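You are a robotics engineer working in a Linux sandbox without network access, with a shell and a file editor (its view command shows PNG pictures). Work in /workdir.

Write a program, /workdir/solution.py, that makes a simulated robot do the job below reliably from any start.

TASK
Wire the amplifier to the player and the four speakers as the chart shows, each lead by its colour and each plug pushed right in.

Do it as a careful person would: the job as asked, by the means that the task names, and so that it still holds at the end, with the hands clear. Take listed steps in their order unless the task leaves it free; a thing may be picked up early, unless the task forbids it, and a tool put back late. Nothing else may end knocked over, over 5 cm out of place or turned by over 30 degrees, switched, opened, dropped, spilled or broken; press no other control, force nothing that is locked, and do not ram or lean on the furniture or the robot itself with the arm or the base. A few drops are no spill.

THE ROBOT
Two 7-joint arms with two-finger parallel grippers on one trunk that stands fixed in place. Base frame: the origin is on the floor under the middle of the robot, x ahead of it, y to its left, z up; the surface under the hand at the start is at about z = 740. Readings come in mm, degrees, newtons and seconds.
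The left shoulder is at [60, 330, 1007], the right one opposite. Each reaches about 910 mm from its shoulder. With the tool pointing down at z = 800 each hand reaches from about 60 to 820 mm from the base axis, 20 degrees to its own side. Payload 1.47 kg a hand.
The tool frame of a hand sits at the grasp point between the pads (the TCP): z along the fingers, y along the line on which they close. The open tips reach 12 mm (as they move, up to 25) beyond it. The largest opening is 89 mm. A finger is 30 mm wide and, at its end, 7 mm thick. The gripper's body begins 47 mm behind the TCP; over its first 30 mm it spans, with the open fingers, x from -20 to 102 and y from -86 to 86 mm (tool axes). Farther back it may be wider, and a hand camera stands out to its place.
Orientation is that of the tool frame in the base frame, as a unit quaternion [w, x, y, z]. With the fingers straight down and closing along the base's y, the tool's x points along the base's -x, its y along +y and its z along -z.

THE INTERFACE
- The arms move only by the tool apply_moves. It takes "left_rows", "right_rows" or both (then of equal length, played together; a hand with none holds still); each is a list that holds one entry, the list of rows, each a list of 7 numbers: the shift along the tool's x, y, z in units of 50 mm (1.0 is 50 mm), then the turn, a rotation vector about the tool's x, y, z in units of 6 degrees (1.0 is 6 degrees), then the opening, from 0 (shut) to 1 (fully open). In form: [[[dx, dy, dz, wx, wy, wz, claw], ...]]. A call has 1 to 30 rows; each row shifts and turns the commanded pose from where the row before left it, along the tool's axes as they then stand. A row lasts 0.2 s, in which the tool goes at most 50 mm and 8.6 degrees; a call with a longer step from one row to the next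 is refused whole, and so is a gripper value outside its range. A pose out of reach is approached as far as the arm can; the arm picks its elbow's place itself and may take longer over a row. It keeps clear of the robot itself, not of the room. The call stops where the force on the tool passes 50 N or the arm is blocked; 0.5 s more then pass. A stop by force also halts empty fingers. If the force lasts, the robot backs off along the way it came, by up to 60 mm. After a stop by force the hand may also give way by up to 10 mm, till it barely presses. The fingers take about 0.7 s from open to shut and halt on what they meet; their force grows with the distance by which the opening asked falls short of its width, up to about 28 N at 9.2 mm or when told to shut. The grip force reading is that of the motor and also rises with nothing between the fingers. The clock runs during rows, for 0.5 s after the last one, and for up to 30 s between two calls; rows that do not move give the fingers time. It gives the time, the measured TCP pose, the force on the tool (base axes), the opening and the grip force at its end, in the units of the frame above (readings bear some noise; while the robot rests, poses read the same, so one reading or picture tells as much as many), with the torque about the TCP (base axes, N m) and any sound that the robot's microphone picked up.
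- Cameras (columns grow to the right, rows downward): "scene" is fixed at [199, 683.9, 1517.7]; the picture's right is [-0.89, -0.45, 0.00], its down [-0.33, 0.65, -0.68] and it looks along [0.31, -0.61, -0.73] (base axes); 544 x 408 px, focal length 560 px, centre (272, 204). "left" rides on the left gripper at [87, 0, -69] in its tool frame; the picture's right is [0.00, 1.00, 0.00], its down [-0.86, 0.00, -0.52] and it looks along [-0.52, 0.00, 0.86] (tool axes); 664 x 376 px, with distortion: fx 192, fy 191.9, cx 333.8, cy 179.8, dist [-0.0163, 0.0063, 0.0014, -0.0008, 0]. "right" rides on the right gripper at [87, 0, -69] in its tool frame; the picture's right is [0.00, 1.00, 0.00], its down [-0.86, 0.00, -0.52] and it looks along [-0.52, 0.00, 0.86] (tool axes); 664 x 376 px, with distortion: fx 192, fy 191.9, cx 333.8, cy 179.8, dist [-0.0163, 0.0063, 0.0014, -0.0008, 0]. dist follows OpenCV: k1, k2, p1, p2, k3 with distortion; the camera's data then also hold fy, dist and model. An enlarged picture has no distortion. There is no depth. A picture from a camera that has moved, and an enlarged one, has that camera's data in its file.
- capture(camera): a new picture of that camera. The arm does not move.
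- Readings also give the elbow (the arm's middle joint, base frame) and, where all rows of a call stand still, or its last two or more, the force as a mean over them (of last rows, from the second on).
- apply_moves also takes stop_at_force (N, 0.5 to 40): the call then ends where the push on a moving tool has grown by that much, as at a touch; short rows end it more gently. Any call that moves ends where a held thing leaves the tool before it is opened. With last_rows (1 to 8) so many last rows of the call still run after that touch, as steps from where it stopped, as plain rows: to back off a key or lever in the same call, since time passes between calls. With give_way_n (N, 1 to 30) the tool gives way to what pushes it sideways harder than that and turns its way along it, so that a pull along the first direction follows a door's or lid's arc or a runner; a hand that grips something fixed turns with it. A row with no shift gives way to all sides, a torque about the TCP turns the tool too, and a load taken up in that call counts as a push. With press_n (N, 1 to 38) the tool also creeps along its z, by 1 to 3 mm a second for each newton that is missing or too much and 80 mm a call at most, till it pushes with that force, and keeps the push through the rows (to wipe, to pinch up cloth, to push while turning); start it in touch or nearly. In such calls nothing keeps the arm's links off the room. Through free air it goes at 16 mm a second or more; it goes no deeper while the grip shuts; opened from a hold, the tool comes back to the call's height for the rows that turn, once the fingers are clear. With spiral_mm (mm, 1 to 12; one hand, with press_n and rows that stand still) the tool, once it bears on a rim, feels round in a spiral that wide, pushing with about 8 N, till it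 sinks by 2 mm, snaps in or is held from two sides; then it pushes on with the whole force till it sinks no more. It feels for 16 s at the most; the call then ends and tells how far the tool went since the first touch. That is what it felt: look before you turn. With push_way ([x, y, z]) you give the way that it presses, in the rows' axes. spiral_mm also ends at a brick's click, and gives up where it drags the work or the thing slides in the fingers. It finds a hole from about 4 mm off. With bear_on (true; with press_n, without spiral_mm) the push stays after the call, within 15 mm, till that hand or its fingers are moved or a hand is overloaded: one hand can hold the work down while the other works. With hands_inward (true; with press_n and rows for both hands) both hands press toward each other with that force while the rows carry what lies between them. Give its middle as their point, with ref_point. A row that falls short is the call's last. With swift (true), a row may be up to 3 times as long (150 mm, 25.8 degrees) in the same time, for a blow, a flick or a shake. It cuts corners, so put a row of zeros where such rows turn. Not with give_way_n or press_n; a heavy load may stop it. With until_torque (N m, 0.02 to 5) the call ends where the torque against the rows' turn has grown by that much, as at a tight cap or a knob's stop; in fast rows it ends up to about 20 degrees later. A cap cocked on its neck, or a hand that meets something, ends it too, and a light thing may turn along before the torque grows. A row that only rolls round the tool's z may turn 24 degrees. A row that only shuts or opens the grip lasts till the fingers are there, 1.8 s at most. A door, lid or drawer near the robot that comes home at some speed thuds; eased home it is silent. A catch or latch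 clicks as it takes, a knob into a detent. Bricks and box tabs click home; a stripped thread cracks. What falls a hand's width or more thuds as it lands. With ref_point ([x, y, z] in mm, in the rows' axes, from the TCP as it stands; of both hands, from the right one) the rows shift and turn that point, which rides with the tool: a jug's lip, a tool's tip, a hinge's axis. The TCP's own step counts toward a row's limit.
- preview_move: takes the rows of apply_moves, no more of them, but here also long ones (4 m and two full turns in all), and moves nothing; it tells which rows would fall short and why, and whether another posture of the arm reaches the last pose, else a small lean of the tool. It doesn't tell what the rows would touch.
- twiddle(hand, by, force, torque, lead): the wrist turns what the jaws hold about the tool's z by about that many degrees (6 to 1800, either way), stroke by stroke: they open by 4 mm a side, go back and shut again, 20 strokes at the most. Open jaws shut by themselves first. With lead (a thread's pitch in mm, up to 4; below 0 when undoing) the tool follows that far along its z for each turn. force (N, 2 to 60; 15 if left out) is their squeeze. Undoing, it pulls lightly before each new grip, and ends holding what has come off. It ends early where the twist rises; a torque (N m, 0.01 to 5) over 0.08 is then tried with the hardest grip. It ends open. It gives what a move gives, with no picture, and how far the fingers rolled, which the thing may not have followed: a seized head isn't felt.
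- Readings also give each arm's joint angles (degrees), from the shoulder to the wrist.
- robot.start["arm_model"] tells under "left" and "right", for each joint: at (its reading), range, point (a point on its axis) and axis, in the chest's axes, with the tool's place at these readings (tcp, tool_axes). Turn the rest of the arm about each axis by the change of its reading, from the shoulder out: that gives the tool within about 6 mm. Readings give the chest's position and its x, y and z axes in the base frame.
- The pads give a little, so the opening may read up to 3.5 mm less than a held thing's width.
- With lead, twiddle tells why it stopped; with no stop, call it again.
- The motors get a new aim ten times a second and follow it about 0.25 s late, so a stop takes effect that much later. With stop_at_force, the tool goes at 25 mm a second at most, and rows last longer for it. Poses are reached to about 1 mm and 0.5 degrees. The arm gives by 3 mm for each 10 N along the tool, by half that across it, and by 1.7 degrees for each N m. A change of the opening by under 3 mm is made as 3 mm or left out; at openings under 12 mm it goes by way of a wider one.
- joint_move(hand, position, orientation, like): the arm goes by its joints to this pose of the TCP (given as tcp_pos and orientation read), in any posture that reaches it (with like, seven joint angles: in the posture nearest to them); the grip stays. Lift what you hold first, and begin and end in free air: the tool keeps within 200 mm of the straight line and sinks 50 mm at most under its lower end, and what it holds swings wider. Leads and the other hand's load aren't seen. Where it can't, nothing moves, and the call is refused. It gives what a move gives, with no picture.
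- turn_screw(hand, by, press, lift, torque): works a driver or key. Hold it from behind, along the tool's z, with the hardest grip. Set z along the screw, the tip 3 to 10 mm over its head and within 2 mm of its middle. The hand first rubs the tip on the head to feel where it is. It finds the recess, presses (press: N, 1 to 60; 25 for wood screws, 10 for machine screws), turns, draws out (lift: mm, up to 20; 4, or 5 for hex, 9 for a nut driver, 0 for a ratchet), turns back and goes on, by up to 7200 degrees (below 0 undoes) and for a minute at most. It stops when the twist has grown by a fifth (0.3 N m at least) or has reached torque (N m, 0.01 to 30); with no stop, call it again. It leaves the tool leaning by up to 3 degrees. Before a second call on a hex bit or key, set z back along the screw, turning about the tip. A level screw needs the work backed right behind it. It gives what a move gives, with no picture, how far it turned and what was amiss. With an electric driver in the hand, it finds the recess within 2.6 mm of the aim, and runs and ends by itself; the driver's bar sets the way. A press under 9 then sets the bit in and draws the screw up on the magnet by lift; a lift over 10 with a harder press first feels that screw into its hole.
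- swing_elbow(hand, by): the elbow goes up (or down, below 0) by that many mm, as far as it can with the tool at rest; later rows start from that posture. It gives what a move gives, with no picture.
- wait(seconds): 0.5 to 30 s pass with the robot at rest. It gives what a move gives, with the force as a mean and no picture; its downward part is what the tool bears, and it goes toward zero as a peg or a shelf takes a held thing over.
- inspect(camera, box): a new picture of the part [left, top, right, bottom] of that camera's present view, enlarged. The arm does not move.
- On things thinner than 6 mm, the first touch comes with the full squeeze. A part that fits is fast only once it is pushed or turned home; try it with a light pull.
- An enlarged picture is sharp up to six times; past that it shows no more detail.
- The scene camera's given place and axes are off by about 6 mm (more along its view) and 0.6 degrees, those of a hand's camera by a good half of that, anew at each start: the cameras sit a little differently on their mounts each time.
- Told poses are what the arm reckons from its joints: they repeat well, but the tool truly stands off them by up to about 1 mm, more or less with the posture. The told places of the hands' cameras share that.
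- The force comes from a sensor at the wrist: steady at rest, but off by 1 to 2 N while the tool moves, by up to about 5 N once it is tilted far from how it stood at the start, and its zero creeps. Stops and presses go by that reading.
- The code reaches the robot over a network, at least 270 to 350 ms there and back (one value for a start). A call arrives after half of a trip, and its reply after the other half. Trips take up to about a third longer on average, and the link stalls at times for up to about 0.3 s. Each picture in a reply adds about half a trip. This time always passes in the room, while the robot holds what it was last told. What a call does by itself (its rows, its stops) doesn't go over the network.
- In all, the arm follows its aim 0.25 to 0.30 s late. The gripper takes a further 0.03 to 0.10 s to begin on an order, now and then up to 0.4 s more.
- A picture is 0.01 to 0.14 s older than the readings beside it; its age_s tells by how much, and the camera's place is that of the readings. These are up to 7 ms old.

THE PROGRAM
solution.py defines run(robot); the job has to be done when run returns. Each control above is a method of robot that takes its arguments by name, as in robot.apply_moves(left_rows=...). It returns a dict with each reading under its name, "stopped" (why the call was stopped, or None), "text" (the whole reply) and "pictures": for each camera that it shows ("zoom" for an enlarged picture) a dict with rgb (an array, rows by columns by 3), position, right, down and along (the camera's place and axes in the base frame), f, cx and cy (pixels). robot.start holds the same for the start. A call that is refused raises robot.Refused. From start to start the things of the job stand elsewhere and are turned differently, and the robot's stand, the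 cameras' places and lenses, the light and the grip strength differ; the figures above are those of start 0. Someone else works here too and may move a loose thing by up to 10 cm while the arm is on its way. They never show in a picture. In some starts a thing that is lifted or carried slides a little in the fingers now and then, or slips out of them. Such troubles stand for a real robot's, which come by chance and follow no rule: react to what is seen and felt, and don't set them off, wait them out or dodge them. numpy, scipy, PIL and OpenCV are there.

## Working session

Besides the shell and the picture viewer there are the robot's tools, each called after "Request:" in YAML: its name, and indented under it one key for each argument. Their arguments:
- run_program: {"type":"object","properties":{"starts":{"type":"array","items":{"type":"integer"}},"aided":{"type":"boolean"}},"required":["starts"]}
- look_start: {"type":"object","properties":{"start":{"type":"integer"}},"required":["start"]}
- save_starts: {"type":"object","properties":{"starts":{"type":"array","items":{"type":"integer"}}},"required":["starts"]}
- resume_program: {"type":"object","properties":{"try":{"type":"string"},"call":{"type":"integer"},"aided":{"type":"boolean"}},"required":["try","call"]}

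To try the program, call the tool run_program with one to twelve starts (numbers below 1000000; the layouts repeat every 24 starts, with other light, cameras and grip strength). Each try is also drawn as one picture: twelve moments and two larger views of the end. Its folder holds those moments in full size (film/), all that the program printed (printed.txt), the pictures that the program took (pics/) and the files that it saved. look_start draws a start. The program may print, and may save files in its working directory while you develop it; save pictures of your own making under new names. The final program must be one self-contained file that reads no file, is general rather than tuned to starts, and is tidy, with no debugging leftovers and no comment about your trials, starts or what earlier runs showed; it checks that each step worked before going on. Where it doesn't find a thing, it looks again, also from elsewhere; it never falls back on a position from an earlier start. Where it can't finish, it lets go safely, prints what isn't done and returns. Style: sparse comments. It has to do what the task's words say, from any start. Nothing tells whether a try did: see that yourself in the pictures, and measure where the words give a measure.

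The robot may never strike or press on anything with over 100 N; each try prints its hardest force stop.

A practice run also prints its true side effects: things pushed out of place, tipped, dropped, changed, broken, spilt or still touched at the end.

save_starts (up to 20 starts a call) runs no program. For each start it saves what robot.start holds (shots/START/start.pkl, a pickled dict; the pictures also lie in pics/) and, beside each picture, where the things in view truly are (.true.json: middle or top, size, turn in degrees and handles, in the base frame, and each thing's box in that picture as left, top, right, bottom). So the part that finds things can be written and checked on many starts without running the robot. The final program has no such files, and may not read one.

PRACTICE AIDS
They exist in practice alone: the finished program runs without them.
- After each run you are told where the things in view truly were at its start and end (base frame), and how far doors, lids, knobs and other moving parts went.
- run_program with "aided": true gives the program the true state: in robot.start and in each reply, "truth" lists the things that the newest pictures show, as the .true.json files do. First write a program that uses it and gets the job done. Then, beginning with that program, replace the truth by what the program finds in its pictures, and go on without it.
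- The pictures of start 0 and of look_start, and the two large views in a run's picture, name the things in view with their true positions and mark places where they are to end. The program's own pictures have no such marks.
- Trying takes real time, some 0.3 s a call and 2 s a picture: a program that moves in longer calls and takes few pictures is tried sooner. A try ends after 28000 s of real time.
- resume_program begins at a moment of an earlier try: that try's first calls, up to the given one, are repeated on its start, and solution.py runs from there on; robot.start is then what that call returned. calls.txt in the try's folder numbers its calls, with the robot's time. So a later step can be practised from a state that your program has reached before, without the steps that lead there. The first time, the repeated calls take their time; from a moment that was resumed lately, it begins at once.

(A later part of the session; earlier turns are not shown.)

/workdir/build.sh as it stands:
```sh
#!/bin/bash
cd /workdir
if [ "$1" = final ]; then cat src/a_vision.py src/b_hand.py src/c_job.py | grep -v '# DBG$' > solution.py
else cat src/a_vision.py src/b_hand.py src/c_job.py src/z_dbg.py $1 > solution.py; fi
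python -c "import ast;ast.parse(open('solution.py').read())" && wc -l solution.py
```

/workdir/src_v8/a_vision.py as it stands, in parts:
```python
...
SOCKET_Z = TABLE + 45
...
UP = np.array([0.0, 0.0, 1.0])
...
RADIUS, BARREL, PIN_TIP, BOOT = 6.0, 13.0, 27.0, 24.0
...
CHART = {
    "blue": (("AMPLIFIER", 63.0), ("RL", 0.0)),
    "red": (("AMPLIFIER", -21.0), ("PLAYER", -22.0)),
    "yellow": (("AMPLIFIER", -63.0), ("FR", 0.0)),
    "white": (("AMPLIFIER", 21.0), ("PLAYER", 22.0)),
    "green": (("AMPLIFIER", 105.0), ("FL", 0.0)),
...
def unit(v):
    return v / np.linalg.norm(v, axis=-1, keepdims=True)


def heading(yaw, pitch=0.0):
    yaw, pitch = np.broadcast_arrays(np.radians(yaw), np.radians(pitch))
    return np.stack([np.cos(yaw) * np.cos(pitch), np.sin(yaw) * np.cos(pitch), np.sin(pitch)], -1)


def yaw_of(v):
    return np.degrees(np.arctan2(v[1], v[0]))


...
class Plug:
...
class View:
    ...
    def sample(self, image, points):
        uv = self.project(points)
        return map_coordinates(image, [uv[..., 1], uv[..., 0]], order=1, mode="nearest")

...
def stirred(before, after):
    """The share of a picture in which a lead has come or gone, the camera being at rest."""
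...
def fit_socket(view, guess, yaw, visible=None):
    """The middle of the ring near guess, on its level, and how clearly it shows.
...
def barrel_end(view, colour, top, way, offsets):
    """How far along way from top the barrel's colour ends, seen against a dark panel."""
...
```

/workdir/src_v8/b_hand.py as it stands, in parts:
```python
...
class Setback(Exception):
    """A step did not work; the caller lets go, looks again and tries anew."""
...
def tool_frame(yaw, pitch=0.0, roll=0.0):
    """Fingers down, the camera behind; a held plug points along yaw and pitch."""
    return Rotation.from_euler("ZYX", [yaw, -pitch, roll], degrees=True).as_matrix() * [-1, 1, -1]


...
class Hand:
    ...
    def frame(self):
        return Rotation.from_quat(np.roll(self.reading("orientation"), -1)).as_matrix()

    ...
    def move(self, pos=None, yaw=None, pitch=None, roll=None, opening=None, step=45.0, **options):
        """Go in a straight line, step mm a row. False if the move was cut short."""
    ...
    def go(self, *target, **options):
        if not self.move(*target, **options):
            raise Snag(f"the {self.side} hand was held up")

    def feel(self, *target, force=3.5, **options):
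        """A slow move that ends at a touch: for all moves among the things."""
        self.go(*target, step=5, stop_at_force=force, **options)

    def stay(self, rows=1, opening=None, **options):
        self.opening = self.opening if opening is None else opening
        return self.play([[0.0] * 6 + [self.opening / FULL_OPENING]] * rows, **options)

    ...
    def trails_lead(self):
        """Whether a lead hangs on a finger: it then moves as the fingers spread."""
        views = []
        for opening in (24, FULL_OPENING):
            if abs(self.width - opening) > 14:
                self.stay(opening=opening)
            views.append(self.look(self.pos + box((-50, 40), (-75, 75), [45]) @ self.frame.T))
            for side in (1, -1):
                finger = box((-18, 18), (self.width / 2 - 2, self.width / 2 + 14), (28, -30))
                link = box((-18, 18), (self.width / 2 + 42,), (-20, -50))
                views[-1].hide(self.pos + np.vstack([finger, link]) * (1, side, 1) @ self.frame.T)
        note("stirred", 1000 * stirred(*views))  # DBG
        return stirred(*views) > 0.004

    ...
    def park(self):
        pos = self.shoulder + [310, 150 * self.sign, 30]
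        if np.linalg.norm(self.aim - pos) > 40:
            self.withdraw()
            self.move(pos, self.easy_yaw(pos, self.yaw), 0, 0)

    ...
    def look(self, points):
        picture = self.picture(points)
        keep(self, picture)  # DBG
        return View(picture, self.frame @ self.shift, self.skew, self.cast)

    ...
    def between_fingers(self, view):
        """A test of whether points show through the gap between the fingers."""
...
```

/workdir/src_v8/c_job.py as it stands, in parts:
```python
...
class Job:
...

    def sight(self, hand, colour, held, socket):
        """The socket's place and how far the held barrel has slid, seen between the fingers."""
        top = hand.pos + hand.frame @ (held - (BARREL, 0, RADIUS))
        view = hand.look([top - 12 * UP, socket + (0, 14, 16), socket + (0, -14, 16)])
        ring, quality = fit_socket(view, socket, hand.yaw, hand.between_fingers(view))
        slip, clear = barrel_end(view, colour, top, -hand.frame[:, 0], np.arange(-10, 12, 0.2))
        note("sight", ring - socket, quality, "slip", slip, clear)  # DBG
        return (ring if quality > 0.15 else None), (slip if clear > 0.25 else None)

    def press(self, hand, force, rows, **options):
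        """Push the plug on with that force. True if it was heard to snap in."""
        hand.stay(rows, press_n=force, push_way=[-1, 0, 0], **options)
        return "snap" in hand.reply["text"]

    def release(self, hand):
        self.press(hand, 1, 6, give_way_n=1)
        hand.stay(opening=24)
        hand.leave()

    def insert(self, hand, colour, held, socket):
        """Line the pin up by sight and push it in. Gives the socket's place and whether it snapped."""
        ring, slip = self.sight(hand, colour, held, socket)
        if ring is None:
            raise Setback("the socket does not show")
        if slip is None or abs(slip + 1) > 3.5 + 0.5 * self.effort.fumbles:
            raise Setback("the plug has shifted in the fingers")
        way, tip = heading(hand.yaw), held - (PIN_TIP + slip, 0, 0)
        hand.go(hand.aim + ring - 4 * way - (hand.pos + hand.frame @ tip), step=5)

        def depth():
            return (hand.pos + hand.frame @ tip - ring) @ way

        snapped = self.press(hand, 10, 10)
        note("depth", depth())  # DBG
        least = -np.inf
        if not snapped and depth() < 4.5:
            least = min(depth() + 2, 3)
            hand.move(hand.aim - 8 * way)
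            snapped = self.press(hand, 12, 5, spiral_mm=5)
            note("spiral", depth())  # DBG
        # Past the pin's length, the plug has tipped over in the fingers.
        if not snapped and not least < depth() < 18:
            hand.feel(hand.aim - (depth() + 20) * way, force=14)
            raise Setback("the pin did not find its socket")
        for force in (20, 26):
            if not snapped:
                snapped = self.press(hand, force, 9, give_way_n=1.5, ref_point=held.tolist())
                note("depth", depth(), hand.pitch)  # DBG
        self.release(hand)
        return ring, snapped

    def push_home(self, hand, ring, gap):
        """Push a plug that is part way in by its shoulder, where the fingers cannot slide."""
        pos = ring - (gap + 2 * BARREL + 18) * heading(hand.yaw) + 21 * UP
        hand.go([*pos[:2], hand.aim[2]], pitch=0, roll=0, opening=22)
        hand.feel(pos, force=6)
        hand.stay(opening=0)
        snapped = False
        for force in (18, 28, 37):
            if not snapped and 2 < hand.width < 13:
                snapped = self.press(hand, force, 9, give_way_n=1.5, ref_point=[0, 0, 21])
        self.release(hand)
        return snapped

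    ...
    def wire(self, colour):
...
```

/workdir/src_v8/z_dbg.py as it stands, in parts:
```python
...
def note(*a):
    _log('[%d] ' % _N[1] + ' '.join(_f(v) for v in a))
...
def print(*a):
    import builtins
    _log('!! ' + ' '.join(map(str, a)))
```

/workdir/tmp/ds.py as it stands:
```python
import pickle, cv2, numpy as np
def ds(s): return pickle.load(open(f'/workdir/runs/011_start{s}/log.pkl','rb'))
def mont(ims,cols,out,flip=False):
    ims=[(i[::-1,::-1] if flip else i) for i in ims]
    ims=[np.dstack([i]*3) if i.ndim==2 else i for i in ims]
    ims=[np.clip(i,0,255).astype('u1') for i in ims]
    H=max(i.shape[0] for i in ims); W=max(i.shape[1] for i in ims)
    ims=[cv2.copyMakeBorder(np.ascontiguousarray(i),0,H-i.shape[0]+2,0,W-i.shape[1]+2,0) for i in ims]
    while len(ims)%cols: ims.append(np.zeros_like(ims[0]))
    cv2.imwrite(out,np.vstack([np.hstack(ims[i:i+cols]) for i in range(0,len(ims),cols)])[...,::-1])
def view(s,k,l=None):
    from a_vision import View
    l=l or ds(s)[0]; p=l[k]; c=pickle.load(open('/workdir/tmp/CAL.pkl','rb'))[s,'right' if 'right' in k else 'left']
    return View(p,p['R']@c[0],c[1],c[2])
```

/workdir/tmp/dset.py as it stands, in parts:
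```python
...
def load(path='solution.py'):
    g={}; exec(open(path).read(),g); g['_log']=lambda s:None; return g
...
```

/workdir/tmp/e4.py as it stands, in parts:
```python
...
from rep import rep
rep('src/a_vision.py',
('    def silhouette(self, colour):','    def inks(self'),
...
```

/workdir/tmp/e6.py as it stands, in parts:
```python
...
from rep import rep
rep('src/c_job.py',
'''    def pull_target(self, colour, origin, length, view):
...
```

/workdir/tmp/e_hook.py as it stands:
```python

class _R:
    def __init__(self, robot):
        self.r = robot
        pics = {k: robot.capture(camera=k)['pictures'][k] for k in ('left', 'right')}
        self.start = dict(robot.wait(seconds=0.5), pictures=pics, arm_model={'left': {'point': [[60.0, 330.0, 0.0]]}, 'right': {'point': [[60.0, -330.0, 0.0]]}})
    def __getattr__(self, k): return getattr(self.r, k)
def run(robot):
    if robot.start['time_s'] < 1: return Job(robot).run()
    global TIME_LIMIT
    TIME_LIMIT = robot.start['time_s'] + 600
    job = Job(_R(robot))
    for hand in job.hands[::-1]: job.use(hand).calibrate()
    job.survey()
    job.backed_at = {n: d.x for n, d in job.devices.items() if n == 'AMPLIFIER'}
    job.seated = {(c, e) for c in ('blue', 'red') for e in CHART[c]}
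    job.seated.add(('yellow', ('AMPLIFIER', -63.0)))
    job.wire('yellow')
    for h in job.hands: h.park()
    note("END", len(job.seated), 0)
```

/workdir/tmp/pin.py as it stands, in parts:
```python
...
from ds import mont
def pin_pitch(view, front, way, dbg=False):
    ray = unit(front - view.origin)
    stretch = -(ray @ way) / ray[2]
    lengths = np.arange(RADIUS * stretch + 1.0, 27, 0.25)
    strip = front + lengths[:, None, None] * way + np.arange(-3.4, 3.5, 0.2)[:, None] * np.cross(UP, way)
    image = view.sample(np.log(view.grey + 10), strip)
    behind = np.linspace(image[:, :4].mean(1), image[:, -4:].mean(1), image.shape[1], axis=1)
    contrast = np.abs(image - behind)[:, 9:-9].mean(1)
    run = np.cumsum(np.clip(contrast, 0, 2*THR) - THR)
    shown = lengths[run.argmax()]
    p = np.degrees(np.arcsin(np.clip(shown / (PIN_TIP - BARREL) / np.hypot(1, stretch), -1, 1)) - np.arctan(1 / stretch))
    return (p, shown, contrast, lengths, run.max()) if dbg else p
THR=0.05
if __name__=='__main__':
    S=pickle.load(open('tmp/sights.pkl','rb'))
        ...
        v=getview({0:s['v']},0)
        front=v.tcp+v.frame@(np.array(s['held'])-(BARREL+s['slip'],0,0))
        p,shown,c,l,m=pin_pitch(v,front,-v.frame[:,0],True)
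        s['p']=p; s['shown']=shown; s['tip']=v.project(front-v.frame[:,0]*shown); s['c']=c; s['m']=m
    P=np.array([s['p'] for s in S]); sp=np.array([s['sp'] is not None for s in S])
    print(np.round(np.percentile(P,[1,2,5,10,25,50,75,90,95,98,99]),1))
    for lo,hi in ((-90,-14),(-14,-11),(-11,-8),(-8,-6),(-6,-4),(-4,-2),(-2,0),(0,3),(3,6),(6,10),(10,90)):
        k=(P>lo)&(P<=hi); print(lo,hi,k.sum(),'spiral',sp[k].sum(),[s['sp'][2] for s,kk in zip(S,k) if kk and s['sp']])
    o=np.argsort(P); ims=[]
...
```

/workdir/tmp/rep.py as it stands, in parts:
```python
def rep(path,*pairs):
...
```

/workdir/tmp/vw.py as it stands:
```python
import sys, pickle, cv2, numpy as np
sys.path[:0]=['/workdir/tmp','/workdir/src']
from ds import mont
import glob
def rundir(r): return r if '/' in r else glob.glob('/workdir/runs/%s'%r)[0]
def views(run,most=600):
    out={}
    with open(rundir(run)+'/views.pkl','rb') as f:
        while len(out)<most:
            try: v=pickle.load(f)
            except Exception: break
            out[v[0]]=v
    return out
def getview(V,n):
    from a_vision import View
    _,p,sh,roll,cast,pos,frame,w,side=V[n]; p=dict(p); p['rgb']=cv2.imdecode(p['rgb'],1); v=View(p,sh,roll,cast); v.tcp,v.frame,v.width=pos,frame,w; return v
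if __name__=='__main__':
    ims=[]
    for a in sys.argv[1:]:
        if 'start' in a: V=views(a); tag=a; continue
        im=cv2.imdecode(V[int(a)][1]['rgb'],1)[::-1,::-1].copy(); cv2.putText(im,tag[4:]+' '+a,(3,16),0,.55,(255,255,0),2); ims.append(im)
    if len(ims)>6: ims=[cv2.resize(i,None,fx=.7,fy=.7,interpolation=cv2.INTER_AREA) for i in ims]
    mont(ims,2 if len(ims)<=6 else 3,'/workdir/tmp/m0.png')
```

View /workdir/tmp/m0.png

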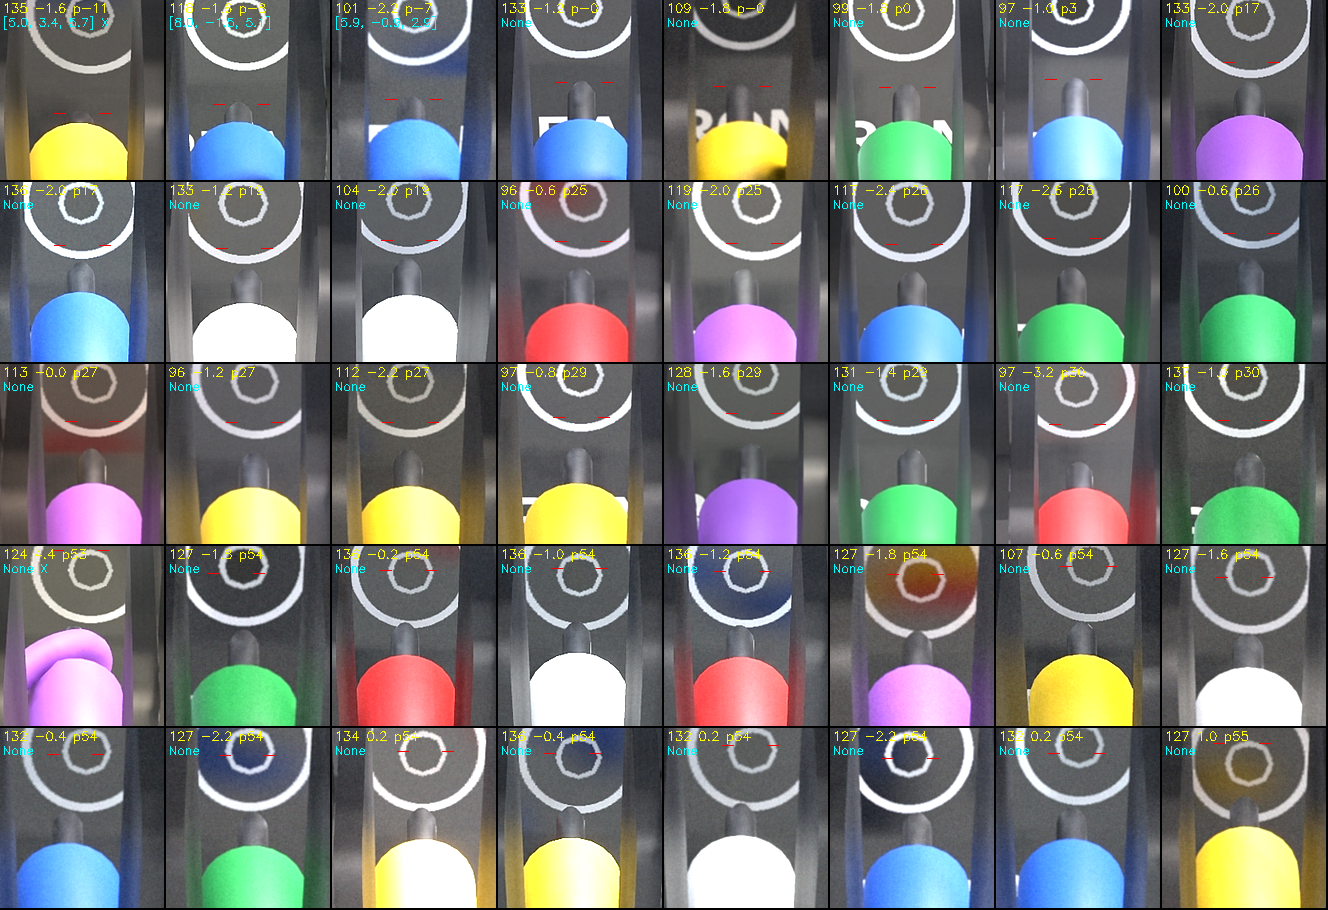

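```bash
cd /workdir && python - <<'EOF'
import re
s=open('tmp/pin.py').read()
a=s.index('def pin_pitch'); b=s.index('if __name__')
s=s[:a]+'''def pin_pitch(view, front, way, ring, dbg=False):
    ray = unit(front - view.origin)
    stretch = -(ray @ way) / ray[2]
    lengths = np.arange(RADIUS * stretch + 0.8, 20, 0.2)
    strip = front + lengths[:, None, None] * way + np.arange(-2.4, 2.5, 0.3)[:, None] * np.cross(UP, way)
    rays = strip - view.origin
    behind = view.origin + rays * ((ring - view.origin) @ way / (rays @ way))[..., None]
    radii = np.linalg.norm(behind - ring, axis=-1)
    plain = ((np.abs(radii - 8.1) > 1.2) & (radii > 4))
    plain = plain[:, 2:] & plain[:, :-2]
    image = view.sample(np.log(view.grey + 10), strip)
    shading = (np.abs(image[:, 2:] - image[:, :-2]).clip(0, CL) * plain).sum(1) / (plain.sum(1) + 1e-6)
    contrast = shading
    run = np.cumsum(np.minimum(shading - THR, THR) * plain.mean(1) - 0.002)
    shown = lengths[run.argmax()]
    p = np.degrees(np.arcsin(np.clip(shown / (PIN_TIP - BARREL) / np.hypot(1, stretch), -1, 1)) - np.arctan(1 / stretch))
    return (p, shown, contrast, lengths, run.max()) if dbg else p
THR=float(sys.argv[1]); CL=0.2
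'''+s[b:]
s=s.replace("pin_pitch(v,front,-v.frame[:,0],True)","pin_pitch(v,front,-v.frame[:,0],s['ring'],True)")
s=s.replace("        front=v.tcp","""        if 'ring' not in s:
            way=-v.frame[:,0]; yaw=yaw_of(way); sock=v.tcp+v.frame@(np.array(s['held'])-(PIN_TIP,0,0))+14*way; sock[2]=SOCKET_Z
            eye=(v.origin-v.tcp)@v.frame
            def visible(points):
                sight=(points-v.tcp)@v.frame-eye
                return np.abs(eye[1]+sight[...,1]*(-15-eye[0])/sight[...,0])<v.width/2-0.8
            s['ring']=fit_socket(v,sock,yaw,visible)[0]; NEW=1
        front=v.tcp""").replace("    R=[]\n","    NEW=0\n").replace("    P=np.array([s['p']","    if NEW: pickle.dump(S,open('tmp/sights.pkl','wb'))\n    P=np.array([s['p']")
s=s.replace("for s,kk in zip(S,k) if kk and s['sp']])","for s,kk in zip(S,k) if kk and s['sp']][:16])")
open('tmp/pin.py','w').write(s)
EOF
python tmp/pin.py 0.03
```

```text
[-8.5 -7.4 -3.4  0.2  3.  12.2 18.7 23.  25.1 25.8 26.4]
-90 -14 0 spiral 0 []
-14 -11 2 spiral 2 [6.8, 1.3]
-11 -8 7 spiral 7 [1.8, -1.0, 5.1, 1.8, -2.8, 1.5, 5.7]
-8 -6 8 spiral 8 [2.9, 4.0, 2.4, 0.0, 0.7, 1.7, 1.5, 0.5]
-6 -4 9 spiral 7 [1.1, 4.4, 2.7, 1.1, 1.2, -1.6, 1.4]
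-4 -2 10 spiral 3 [0.6, 1.3, 0.9]
-2 0 18 spiral 3 [0.3, 0.5, 1.0]
0 3 94 spiral 5 [2.1, 2.3, 0.7, 1.7, 1.4]
3 6 64 spiral 3 [1.2, 1.4, 1.5]
6 10 37 spiral 0 []
10 90 323 spiral 19 [2.0, 1.6, 1.1, 1.7, 0.1, 2.0, 0.3, 0.7, 1.9, 0.6, 1.6, 0.1, 1.0, 1.6, 1.0, 5.7]
```

View /workdir/tmp/m0.png

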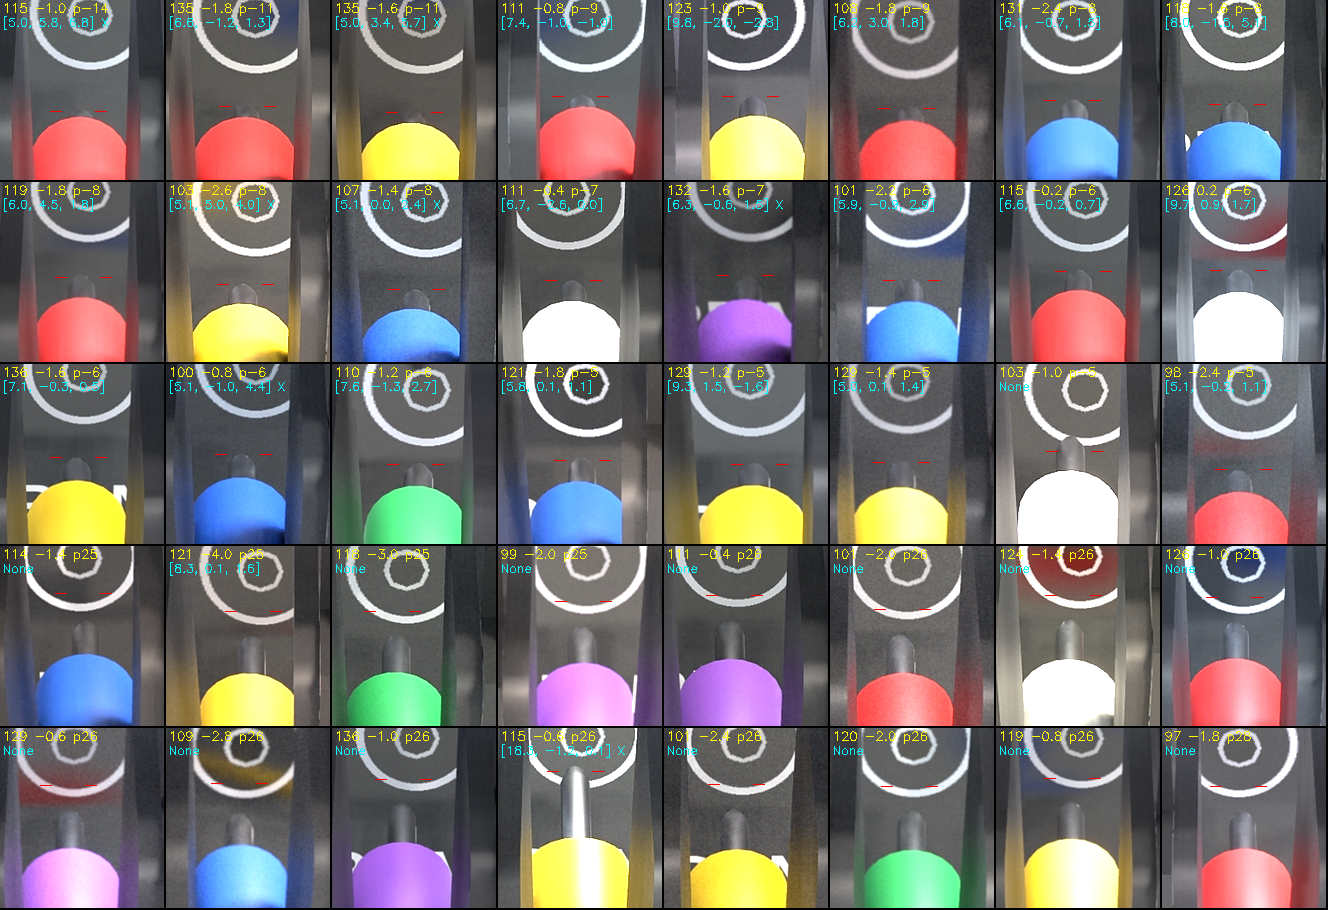

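```bash
cd /workdir && python - <<'EOF'
s=open('tmp/pin.py').read()
s=s.replace("np.abs(radii - 8.1) > 1.2","np.abs(radii - 8.1) > 1.5")
s=s.replace("""    run = np.cumsum(np.minimum(shading - THR, THR) * plain.mean(1) - 0.002)
    shown = lengths[run.argmax()]
""","""    run = np.cumsum(np.minimum(shading - THR, THR) * (plain.mean(1) > 0.5) - 0.003)
    fallen = np.maximum.accumulate(run) - run > 2.0 * THR
    shown = lengths[run[:fallen.argmax() or None].argmax()]
""")
open('tmp/pin.py','w').write(s)
EOF
python tmp/pin.py 0.02 | cut -c1-150;  python tmp/pin.py 0.04 | cut -c1-150; python tmp/pin.py 0.03 | cut -c1-150
```

```text
[-13.1 -12.   -9.1  -7.3  -4.1  -0.8   2.3   3.8   4.6   6.2   8. ]
-90 -14 3 spiral 0 []
-14 -11 11 spiral 3 [6.8, 5.7, 1.3]
-11 -8 29 spiral 3 [-1.0, -2.8, 5.7]
-8 -6 40 spiral 10 [2.9, 4.0, 1.8, 0.0, 5.1, 1.8, 0.6, 1.7, 1.5, 0.5]
-6 -4 61 spiral 8 [4.4, 0.7, 2.7, 0.7, 1.1, -1.6, 1.4, 1.0]
-4 -2 83 spiral 8 [2.0, 0.3, 1.7, 2.0, 0.3, 1.9, 1.2, 1.0]
-2 0 93 spiral 6 [2.4, 1.1, 0.5, 1.0, 1.0, 1.3]
0 3 163 spiral 10 [2.3, 0.1, 0.7, 1.6, 0.1, 1.6, 1.4, 1.2, 1.9, 0.9]
3 6 76 spiral 7 [1.2, 1.6, 2.1, 1.4, 1.1, 1.7, 1.5]
6 10 11 spiral 2 [0.6, 1.5]
10 90 2 spiral 0 []
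[-10.6  -9.9  -7.6  -5.   -0.8   2.5  12.5  18.3  20.7  22.3  23.9]
-90 -14 2 spiral 1 [6.8]
-14 -11 3 spiral 3 [1.8, 1.3, 5.7]
-11 -8 19 spiral 8 [4.0, 1.8, -1.0, 0.0, 5.1, -2.8, 1.5, 1.5]
-8 -6 22 spiral 10 [2.9, 2.4, 4.4, 0.7, 2.7, 1.1, 0.6, 1.7, 0.9, 0.5]
-6 -4 25 spiral 6 [1.1, 0.3, 1.2, -1.6, 1.4, 1.0]
-4 -2 45 spiral 5 [2.0, 0.3, 0.6, 1.3, 1.0]
-2 0 55 spiral 3 [0.5, 1.0, 1.0]
0 3 148 spiral 8 [2.1, 1.4, 2.3, 0.7, 1.6, 1.7, 1.4, 1.2]
3 6 45 spiral 2 [1.2, 1.5]
6 10 29 spiral 0 []
10 90 179 spiral 11 [1.6, 1.1, 1.7, 0.1, 2.0, 0.7, 1.9, 0.1, 1.6, 5.7, 1.9]
[-13.1 -12.   -9.3  -7.5  -4.2  -0.7   2.2   3.5   4.5  15.7  19.4]
-90 -14 3 spiral 0 []
-14 -11 11 spiral 3 [6.8, 5.7, 1.3]
-11 -8 33 spiral 7 [1.8, -1.0, 5.1, 1.8, -2.8, 1.5, 5.7]
-8 -6 39 spiral 10 [2.9, 4.0, 2.4, 0.0, 0.7, 1.1, 0.6, 1.7, 1.5, 0.5]
-6 -4 60 spiral 9 [1.1, 4.4, 2.7, 0.7, 1.2, -1.6, 1.4, 0.9, 1.0]
-4 -2 81 spiral 7 [2.0, 0.3, 0.6, 2.0, 0.3, 1.3, 1.0]
-2 0 92 spiral 4 [1.1, 0.5, 1.0, 1.0]
0 3 178 spiral 10 [2.1, 1.4, 2.3, 0.7, 1.6, 1.7, 0.1, 1.4, 1.2, 1.9]
3 6 53 spiral 3 [1.2, 1.6, 1.5]
6 10 3 spiral 0 []
10 90 19 spiral 4 [1.7, 0.1, 1.9, 1.6]
```

View /workdir/tmp/m0.png

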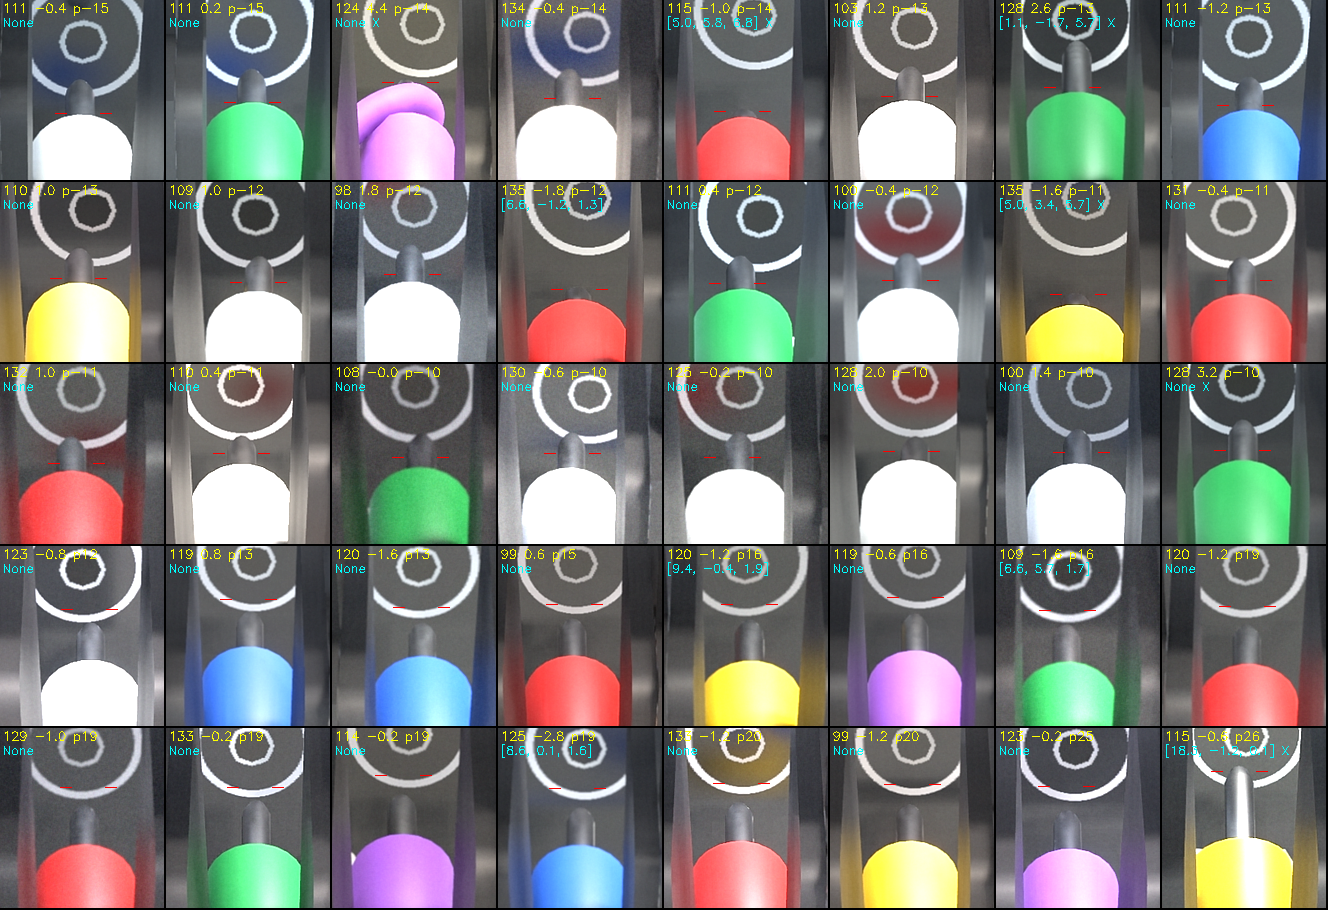

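```bash
cd /workdir && python - <<'EOF'
s=open('tmp/pin.py').read()
s=s.replace("np.abs(radii - 8.1) > 1.5","np.abs(radii - 8.1) > MW")
s=s.replace("""    run = np.cumsum(np.minimum(shading - THR, THR) * (plain.mean(1) > 0.5) - 0.003)
    fallen = np.maximum.accumulate(run) - run > 2.0 * THR
    shown = lengths[run[:fallen.argmax() or None].argmax()]
""","""    run = np.cumsum(np.minimum(shading - THR, THR))
    shown = lengths[run.argmax()]
""").replace("CL=0.2","CL=0.2; MW=float(sys.argv[2])")
s=s.replace("""    plain = plain[:, 2:] & plain[:, :-2]
""","""    plain = plain[:, 2:] & plain[:, :-2] | (MW<0)
""").replace("RADIUS * stretch + 0.8, 20,","RADIUS * stretch + 0.8, float(sys.argv[3]),")
s+='''
    import re
    X=[]
    for s in S:
        last=None
        for l in open('runs/%s/log.txt'%s['run']):
            m=re.match(r'\\[(\\d+)\\] measure .*\\(\\((.*?)\\),(\\S+?),(\\S+?),',l)
            if m and int(m.group(1))<s['t']: last=(float(m.group(4)),float(m.group(2).split(',')[2]))
        X.append(last)
    X=np.array(X)
    for lo,hi in ((-90,-8),(-8,-5),(-5,-2),(-2,0),(0,90)):
        k=(P>lo)&(P<=hi); print(lo,hi,np.round(np.percentile(X[k,0],[10,25,50,75,90]),1),np.round(np.percentile(X[k,1],[10,50,90]),1), np.median([s['slip'] for s,kk in zip(S,k) if kk]))
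'''
open('tmp/pin.py','w').write(s)
EOF
python tmp/pin.py 0.03 -1 14.5 | cut -c1-150; python tmp/pin.py 0.025 -1 14.5 | cut -c1-100 | head -9
```

```text
[-8.5 -7.  -4.  -0.3  1.1  1.3  1.5  1.6  1.6  1.7  1.7]
-90 -14 0 spiral 0 []
-14 -11 2 spiral 2 [6.8, 1.3]
-11 -8 6 spiral 6 [1.8, -1.0, 1.8, -2.8, 1.5, 5.7]
-8 -6 7 spiral 7 [2.9, 4.0, 2.4, 0.0, 5.1, 1.7, 0.5]
-6 -4 13 spiral 9 [1.1, 4.4, 0.7, 2.7, 0.7, 1.1, -1.6, 1.4, 1.0]
-4 -2 15 spiral 6 [0.6, 0.3, 1.2, 1.3, 1.0, 1.5]
-2 0 17 spiral 2 [0.5, 1.0]
0 3 512 spiral 25 [1.2, 2.0, 1.6, 2.1, 0.3, 1.4, 1.1, 1.7, 2.3, 0.1, 2.0, 0.7, 1.9, 0.6, 1.6, 1.7]
3 6 0 spiral 0 []
6 10 0 spiral 0 []
10 90 0 spiral 0 []
-90 -8 [-9.9 -9.1 -8.4 -7.1 -4.8] [747.  747.6 748. ] -1.7000000000000002
-8 -5 [-9.1 -8.6 -7.2 -5.2 -3.2] [745.  747.  747.9] -1.4
-5 -2 [-7.7 -6.6 -5.9 -4.5 -2.1] [744.9 746.2 748.1] -1.2
-2 0 [-14.9  -7.6  -4.7  -3.2  -2.2] [745.4 746.6 748.2] -1.2
0 90 [-4.5 -3.4 -2.1 -0.5  1. ] [744.4 745.5 746.6] -1.2
[-7.7 -6.3 -3.3  0.2  1.1  1.3  1.5  1.6  1.6  1.7  1.7]
-90 -14 0 spiral 0 []
-14 -11 2 spiral 2 [6.8, 1.3]
-11 -8 3 spiral 3 [-1.0, -2.8, 5.7]
-8 -6 10 spiral 10 [2.9, 4.0, 2.4, 1.8, 0.0, 5.1, 1.8, 1.7, 1.5, 0.5]
-6 -4 10 spiral 7 [4.4, 0.7, 2.7, 0.7, 1.1, -1.6, 1.4]
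-4 -2 11 spiral 3 [1.2, 1.0, 1.0]
-2 0 17 spiral 4 [0.5, 0.3, 1.0, 1.3]
0 3 519 spiral 28 [1.2, 2.0, 1.6, 2.1, 0.3, 1.4, 1.1, 1.1, 1.7, 0.6, 2.3, 0.1, 2.0, 0.7, 1.9, 0.6]
```

```bash
cd /workdir && cat > tmp/ed.py <<'EOF'
import sys; sys.path.insert(0,'/workdir/tmp')
from rep import rep
s=open('src/a_vision.py').read()
s=s.rstrip('\n')+'''


def pin_droop(view, front, yaw):
    """How far a held plug points down, from how little of its pin shows beyond the barrel's front."""
    slant, whole = np.arcsin(unit(view.origin - front)[2]), PIN_TIP - BARREL + 0.4
    lengths = np.arange(whole, RADIUS / np.tan(slant) + 0.7, -0.2)[::-1]
    image = view.sample(np.log(view.grey + 10), Plug(front, yaw).strip(lengths, np.arange(-2.4, 2.5, 0.3)))
    shading = np.abs(image[:, 2:] - image[:, :-2]).clip(0, 0.2).mean(1)
    shown = lengths[np.cumsum(np.minimum(shading - 0.03, 0.03)).argmax()]
    return np.degrees(slant - np.arcsin(shown / whole * np.sin(slant)))
'''
open('src/a_vision.py','w').write(s)
rep('src/c_job.py',
('    def sight(self, hand','    def release(self'),
'''    def sight(self, hand, colour, held, socket):
        """Seen between the fingers: the socket's place, the pin's tip in the tool frame and the plug's droop."""
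        front, way = hand.pos + hand.frame @ (held - (BARREL, 0, 0)), heading(hand.yaw)
        view = hand.look([front - RADIUS * UP, socket + (0, 14, 16), socket + (0, -14, 16)])
        ring, quality = fit_socket(view, socket, hand.yaw, hand.between_fingers(view))
        slip, clear = barrel_end(view, colour, front + RADIUS * UP, way, np.arange(-10, 12, 0.2))
        note("sight", ring - socket, quality, "slip", slip, clear)  # DBG
        if quality <= 0.15:
            raise Setback("the socket does not show")
        if clear <= 0.25 or abs(slip + 1) > 3.5 + 0.5 * self.effort.fumbles:
            raise Setback("the plug has shifted in the fingers")
        droop = min(pin_droop(view, front + slip * way, hand.yaw), 12)
        note("droop", droop)  # DBG
        # A barrel that seems to have slid forward has been tipped up by its cable.
        sag = 0.5 + 17 * np.sin(np.radians(droop)) - 1.5 * max(slip - 1, 0)
        return ring, held + (-PIN_TIP - min(slip, 1), 0, sag), droop

    def press(self, hand, force, rows, **options):
        """Push the plug on with that force. True if it was heard to snap in."""
        hand.stay(rows, press_n=force, push_way=(heading(hand.yaw) @ hand.aim_frame).tolist(), **options)
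        return "snap" in hand.reply["text"]

''',
('        ring, slip = self.sight(','        def depth():'),
'''        ring, tip, droop = self.sight(hand, colour, held, socket)
        way = heading(hand.yaw)
        pos = ring - 4 * way - tool_frame(hand.yaw, droop) @ tip
        hand.go(pos + hand.aim - hand.pos + (hand.aim_frame - hand.frame) @ tip, pitch=droop, step=5)

''',
('        least = -np.inf\n','    def push_home('),
'''        least = -np.inf
        if not snapped and depth() < 4.5:
            least = min(depth() + 2, 3)
            hand.move(hand.aim - 8 * way)
            snapped = self.press(hand, 12, 5, spiral_mm=5)
            note("spiral", depth())  # DBG
        # Past the pin's length, the plug has tipped over in the fingers.
        for force in (20, 26):
            if not snapped and least < depth() < 18:
                snapped = self.press(hand, force, 9, give_way_n=1.5, ref_point=held.tolist())
                note("depth", depth(), hand.pitch)  # DBG
        if not snapped and not max(9 - 2 * self.effort.fumbles, 5.5) < depth() < 18:
            hand.feel(hand.aim - (depth() + 20) * way, force=14)
            raise Setback("the pin did not find its socket")
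        self.release(hand)
        return ring, snapped

''')
rep('src/b_hand.py','stirred(*views) > 0.004','stirred(*views) > 0.008')
EOF
python tmp/ed.py && sed -n '/def insert/,/def push_home/p' src/c_job.py && cat > tmp/t.py <<'EOF'
import pickle,sys,numpy as np
sys.path[:0]=['/workdir/tmp','/workdir/src']
from a_vision import *
from vw import getview
S=pickle.load(open('tmp/sights.pkl','rb')); D=[]
for s in S:
    v=getview({0:s['v']},0)
    front=v.tcp+v.frame@(np.array(s['held'])-(BARREL+s['slip'],0,0))
    D.append(pin_droop(v,front,yaw_of(-v.frame[:,0])))
D=np.array(D); sp=np.array([s['sp'] is not None for s in S])
for lo,hi in ((-1,0.1),(0.1,1.5),(1.5,3),(3,5),(5,7),(7,9),(9,30)):
    k=(D>lo)&(D<=hi); print(lo,hi,k.sum(),sp[k].sum())
EOF
python tmp/t.py; grep -h "stirred" runs/03[37]*/log.txt | awk '$3>2.5{print $3}' | sort -n | tr '\n' ' '
```

```text
    def insert(self, hand, colour, held, socket):
        """Line the pin up by sight and push it in. Gives the socket's place and whether it snapped."""
        ring, tip, droop = self.sight(hand, colour, held, socket)
        way = heading(hand.yaw)
        pos = ring - 4 * way - tool_frame(hand.yaw, droop) @ tip
        hand.go(pos + hand.aim - hand.pos + (hand.aim_frame - hand.frame) @ tip, pitch=droop, step=5)

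        def depth():
            return (hand.pos + hand.frame @ tip - ring) @ way

        snapped = self.press(hand, 10, 10)
        note("depth", depth())  # DBG
        least = -np.inf
        if not snapped and depth() < 4.5:
            least = min(depth() + 2, 3)
            hand.move(hand.aim - 8 * way)
            snapped = self.press(hand, 12, 5, spiral_mm=5)
            note("spiral", depth())  # DBG
        # Past the pin's length, the plug has tipped over in the fingers.
        for force in (20, 26):
            if not snapped and least < depth() < 18:
                snapped = self.press(hand, force, 9, give_way_n=1.5, ref_point=held.tolist())
                note("depth", depth(), hand.pitch)  # DBG
        if not snapped and not max(9 - 2 * self.effort.fumbles, 5.5) < depth() < 18:
            hand.feel(hand.aim - (depth() + 20) * way, force=14)
            raise Setback("the pin did not find its socket")
        self.release(hand)
        return ring, snapped

    def push_home(self, hand, ring, gap):
-1 0.1 495 24
0.1 1.5 24 3
1.5 3 10 0
3 5 15 4
5 7 14 12
7 9 6 6
9 30 8 8
3.5 3.6 4.0 4.2 
```

```bash
cd /workdir && python - <<'EOF'
import sys; sys.path.insert(0,'/workdir/tmp')
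from rep import rep
rep('src/c_job.py','''        pos = ring - 4 * way - tool_frame(hand.yaw, droop) @ tip
        hand.go(pos + hand.aim - hand.pos + (hand.aim_frame - hand.frame) @ tip, pitch=droop, step=5)
''','''        hand.go(hand.aim + ring - 4 * way - (hand.pos + tool_frame(hand.yaw, droop) @ tip), pitch=droop, step=5)
''')
EOF
grep -E "RESULT|^\[[0-9]+\] search" runs/037_start135/log.txt | awk -F'[][]' '$2<800' | cut -c1-120 | tail -22; awk '$0 ~ /./' runs/037_start135/calls.txt | grep -n -E " (72[0-9]|73[0-9]|74[0-9])\.[0-9]" | head -30 | cut -c1-110; echo; grep -E " (106[0-9])\.[0-9]" runs/037_start128/calls.txt | cut -c1-110
```

```text
[180] search blue (((404.1,90.1),-102.0,1.00),((369.1,101.1),-110.0,1.00))
[239] RESULT blue (RL,0.00) True 0.20
[252] search blue (((372.1,153.6),-86.0,0.99))
[305] RESULT blue (AMPLIFIER,63.0) True 0.40
[319] search red (((383.1,-17.5),96.0,1.02),((418.1,-10.5),96.0,1.02))
[370] RESULT red (PLAYER,-22.0) True 0.40
[376] search red (((382.1,-21.0),90.0,1.03))
[428] search red (((372.1,82.0),50.0,1.03))
[499] RESULT red (AMPLIFIER,-21.0) False 1.20
[505] search yellow (((371.1,14.7),90.0,1.03),((343.1,27.7),86.0,1.01))
[561] search yellow (((304.1,-39.8),74.0,0.96),((294.1,-30.8),70.0,0.93))
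[631] search yellow (((349.1,-65.3),40.0,1.03),((296.1,-29.3),74.0,1.01))
[680] RESULT yellow (FR,0.00) True 0.00
[692] search yellow (((300.1,-9.3),72.0,1.00))
[747] search yellow (((300.1,61.7),60.0,1.02))
324:324 723.9 s apply_moves
325:325 727.8 s apply_moves
326:326 732.0 s apply_moves
327:327 733.2 s apply_moves
328:328 738.5 s apply_moves
329:329 738.9 s inspect
330:330 740.7 s apply_moves
331:331 741.0 s inspect
332:332 744.1 s apply_moves
333:333 744.4 s inspect
334:334 745.1 s inspect
335:335 747.4 s apply_moves
336:336 747.8 s inspect

484 1061.5 s apply_moves
485 1061.8 s inspect
486 1064.6 s apply_moves
487 1065.0 s inspect
488 1065.6 s inspect
489 1067.8 s apply_moves
490 1068.1 s inspect
```

```bash
cd /workdir && python - <<'EOF'
s=open('tmp/e_hook.py').read()
a=s.index("    job.seated = {"); b=s.index("    for h in job.hands: h.park()")
s=s[:a]+'''    if robot.start['time_s'] < 1000:
        job.seated = {(c, e) for c in ('blue', 'red') for e in CHART[c]} | {('yellow', ('FR', 0.0))}
        job.wire('yellow')
    else:
        job.seated = {(c, e) for c in ('blue', 'red', 'yellow', 'white') for e in CHART[c]} | {('green', ('AMPLIFIER', 105.0))}
        job.wire('green')
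'''+s[b:]
open('tmp/f_hook.py','w').write(s)
EOF
./build.sh tmp/f_hook.py
```

```text
1693 solution.py
```

Request:
resume_program:
  try: "037_start135"
  call: 334

```text
start 135: the program ran to its end; ended at 855 s after 48 calls; force stops 0; side effects: none; picture: runs/038_start135/film.png
truly, at the start (base frame, mm): white audio lead middle [351.0, 320.0, 743.0]; white jack plug middle [365.0, 220.0, 746.0], turned 174.0 degrees; white jack plug middle [329.0, 224.0, 746.0], turned 174.0 degrees; red audio lead middle [414.0, -110.0, 743.0]; red jack plug middle [418.0, -10.0, 746.0], turned 8.0 degrees; red jack plug middle [383.0, -15.0, 746.0], turned -172.0 degrees; green audio lead middle [315.0, 196.0, 743.0]; green jack plug middle [320.0, 97.0, 746.0], turned 172.0 degrees; green jack plug middle [284.0, 102.0, 746.0], turned 172.0 degrees; blue audio lead middle [414.0, 188.0, 743.0]; blue jack plug middle [404.0, 90.0, 746.0], turned 165.0 degrees; blue jack plug middle [370.0, 100.0, 746.0], turned 165.0 degrees; yellow audio lead middle [351.0, -87.0, 744.0]; yellow jack plug middle [371.0, 17.0, 746.0], turned 2.0 degrees; yellow jack plug middle [341.0, 29.0, 746.0], turned -177.0 degrees; purple audio lead middle [315.0, -83.0, 744.0]
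truly, at the end (base frame, mm): white audio lead middle [340.0, 320.0, 743.0]; white jack plug middle [364.0, 221.0, 746.0], turned 4.0 degrees; red audio lead middle [395.0, 18.0, 764.0]; red jack plug middle [474.0, -83.0, 785.0], turned -88.0 degrees; red jack plug middle [473.0, 121.0, 785.0], turned -89.0 degrees; green audio lead middle [315.0, 196.0, 743.0]; blue audio lead middle [388.0, 280.0, 771.0]; blue jack plug middle [474.0, 339.0, 785.0], turned -95.0 degrees; blue jack plug middle [474.0, 205.0, 785.0], turned -90.0 degrees; yellow audio lead middle [392.0, -54.0, 766.0]; yellow jack plug middle [474.0, -182.0, 785.0], turned -87.0 degrees; yellow jack plug middle [474.0, 79.0, 784.0], turned -86.0 degrees; purple audio lead middle [290.0, -109.0, 742.0]; black control knob middle [369.0, -612.0, 890.0], turned -90.0 degrees; black control knob middle [405.0, -612.0, 890.0], turned -90.0 degrees; black control knob middle [441.0, -612.0, 890.0], turned -90.0 degrees
```

Request:
resume_program:
  try: "037_start128"
  call: 488

```text
start 128: the program ran to its end; ended at 1715 s after 326 calls; force stops 0; side effects: none; picture: runs/039_start128/film.png
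truly, at the start (base frame, mm): white audio lead middle [389.0, 326.0, 743.0]; white jack plug middle [453.0, 250.0, 746.0], turned -149.0 degrees; white jack plug middle [423.0, 232.0, 746.0], turned -153.0 degrees; red audio lead middle [494.0, -96.0, 743.0]; red jack plug middle [519.0, 1.0, 746.0], turned -4.0 degrees; red jack plug middle [483.0, 4.0, 746.0], turned 177.0 degrees; green audio lead middle [371.0, 326.0, 745.0]; green jack plug middle [370.0, 224.0, 746.0], turned -111.0 degrees; green jack plug middle [334.0, 237.0, 746.0], turned -11.0 degrees; blue audio lead middle [537.0, 197.0, 743.0]; blue jack plug middle [511.0, 101.0, 746.0], turned 149.0 degrees; blue jack plug middle [480.0, 119.0, 746.0], turned -32.0 degrees; yellow audio lead middle [383.0, -26.0, 744.0]; yellow jack plug middle [380.0, 86.0, 746.0], turned 14.0 degrees; yellow jack plug middle [344.0, 80.0, 746.0], turned 12.0 degrees; purple audio lead middle [418.0, -124.0, 743.0]
truly, at the end (base frame, mm): white audio lead middle [496.0, 58.0, 768.0]; white jack plug middle [574.0, 159.0, 785.0], turned 91.0 degrees; white jack plug middle [573.0, -47.0, 785.0], turned -89.0 degrees; red audio lead middle [496.0, 12.0, 766.0]; red jack plug middle [574.0, -90.0, 785.0], turned 89.0 degrees; red jack plug middle [574.0, 117.0, 785.0], turned -89.0 degrees; green audio lead middle [529.0, 349.0, 769.0]; green jack plug middle [574.0, 243.0, 785.0], turned 90.0 degrees; green jack plug middle [560.0, 418.0, 747.0], turned 99.0 degrees; blue audio lead middle [485.0, 263.0, 765.0]; blue jack plug middle [574.0, 329.0, 785.0], turned 94.0 degrees; blue jack plug middle [574.0, 201.0, 785.0], turned -91.0 degrees; yellow audio lead middle [489.0, -53.0, 765.0]; yellow jack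 plug middle [574.0, -175.0, 785.0], turned -90.0 degrees; yellow jack plug middle [574.0, 75.0, 785.0], turned -89.0 degrees; purple audio lead middle [459.0, -81.0, 746.0]
```

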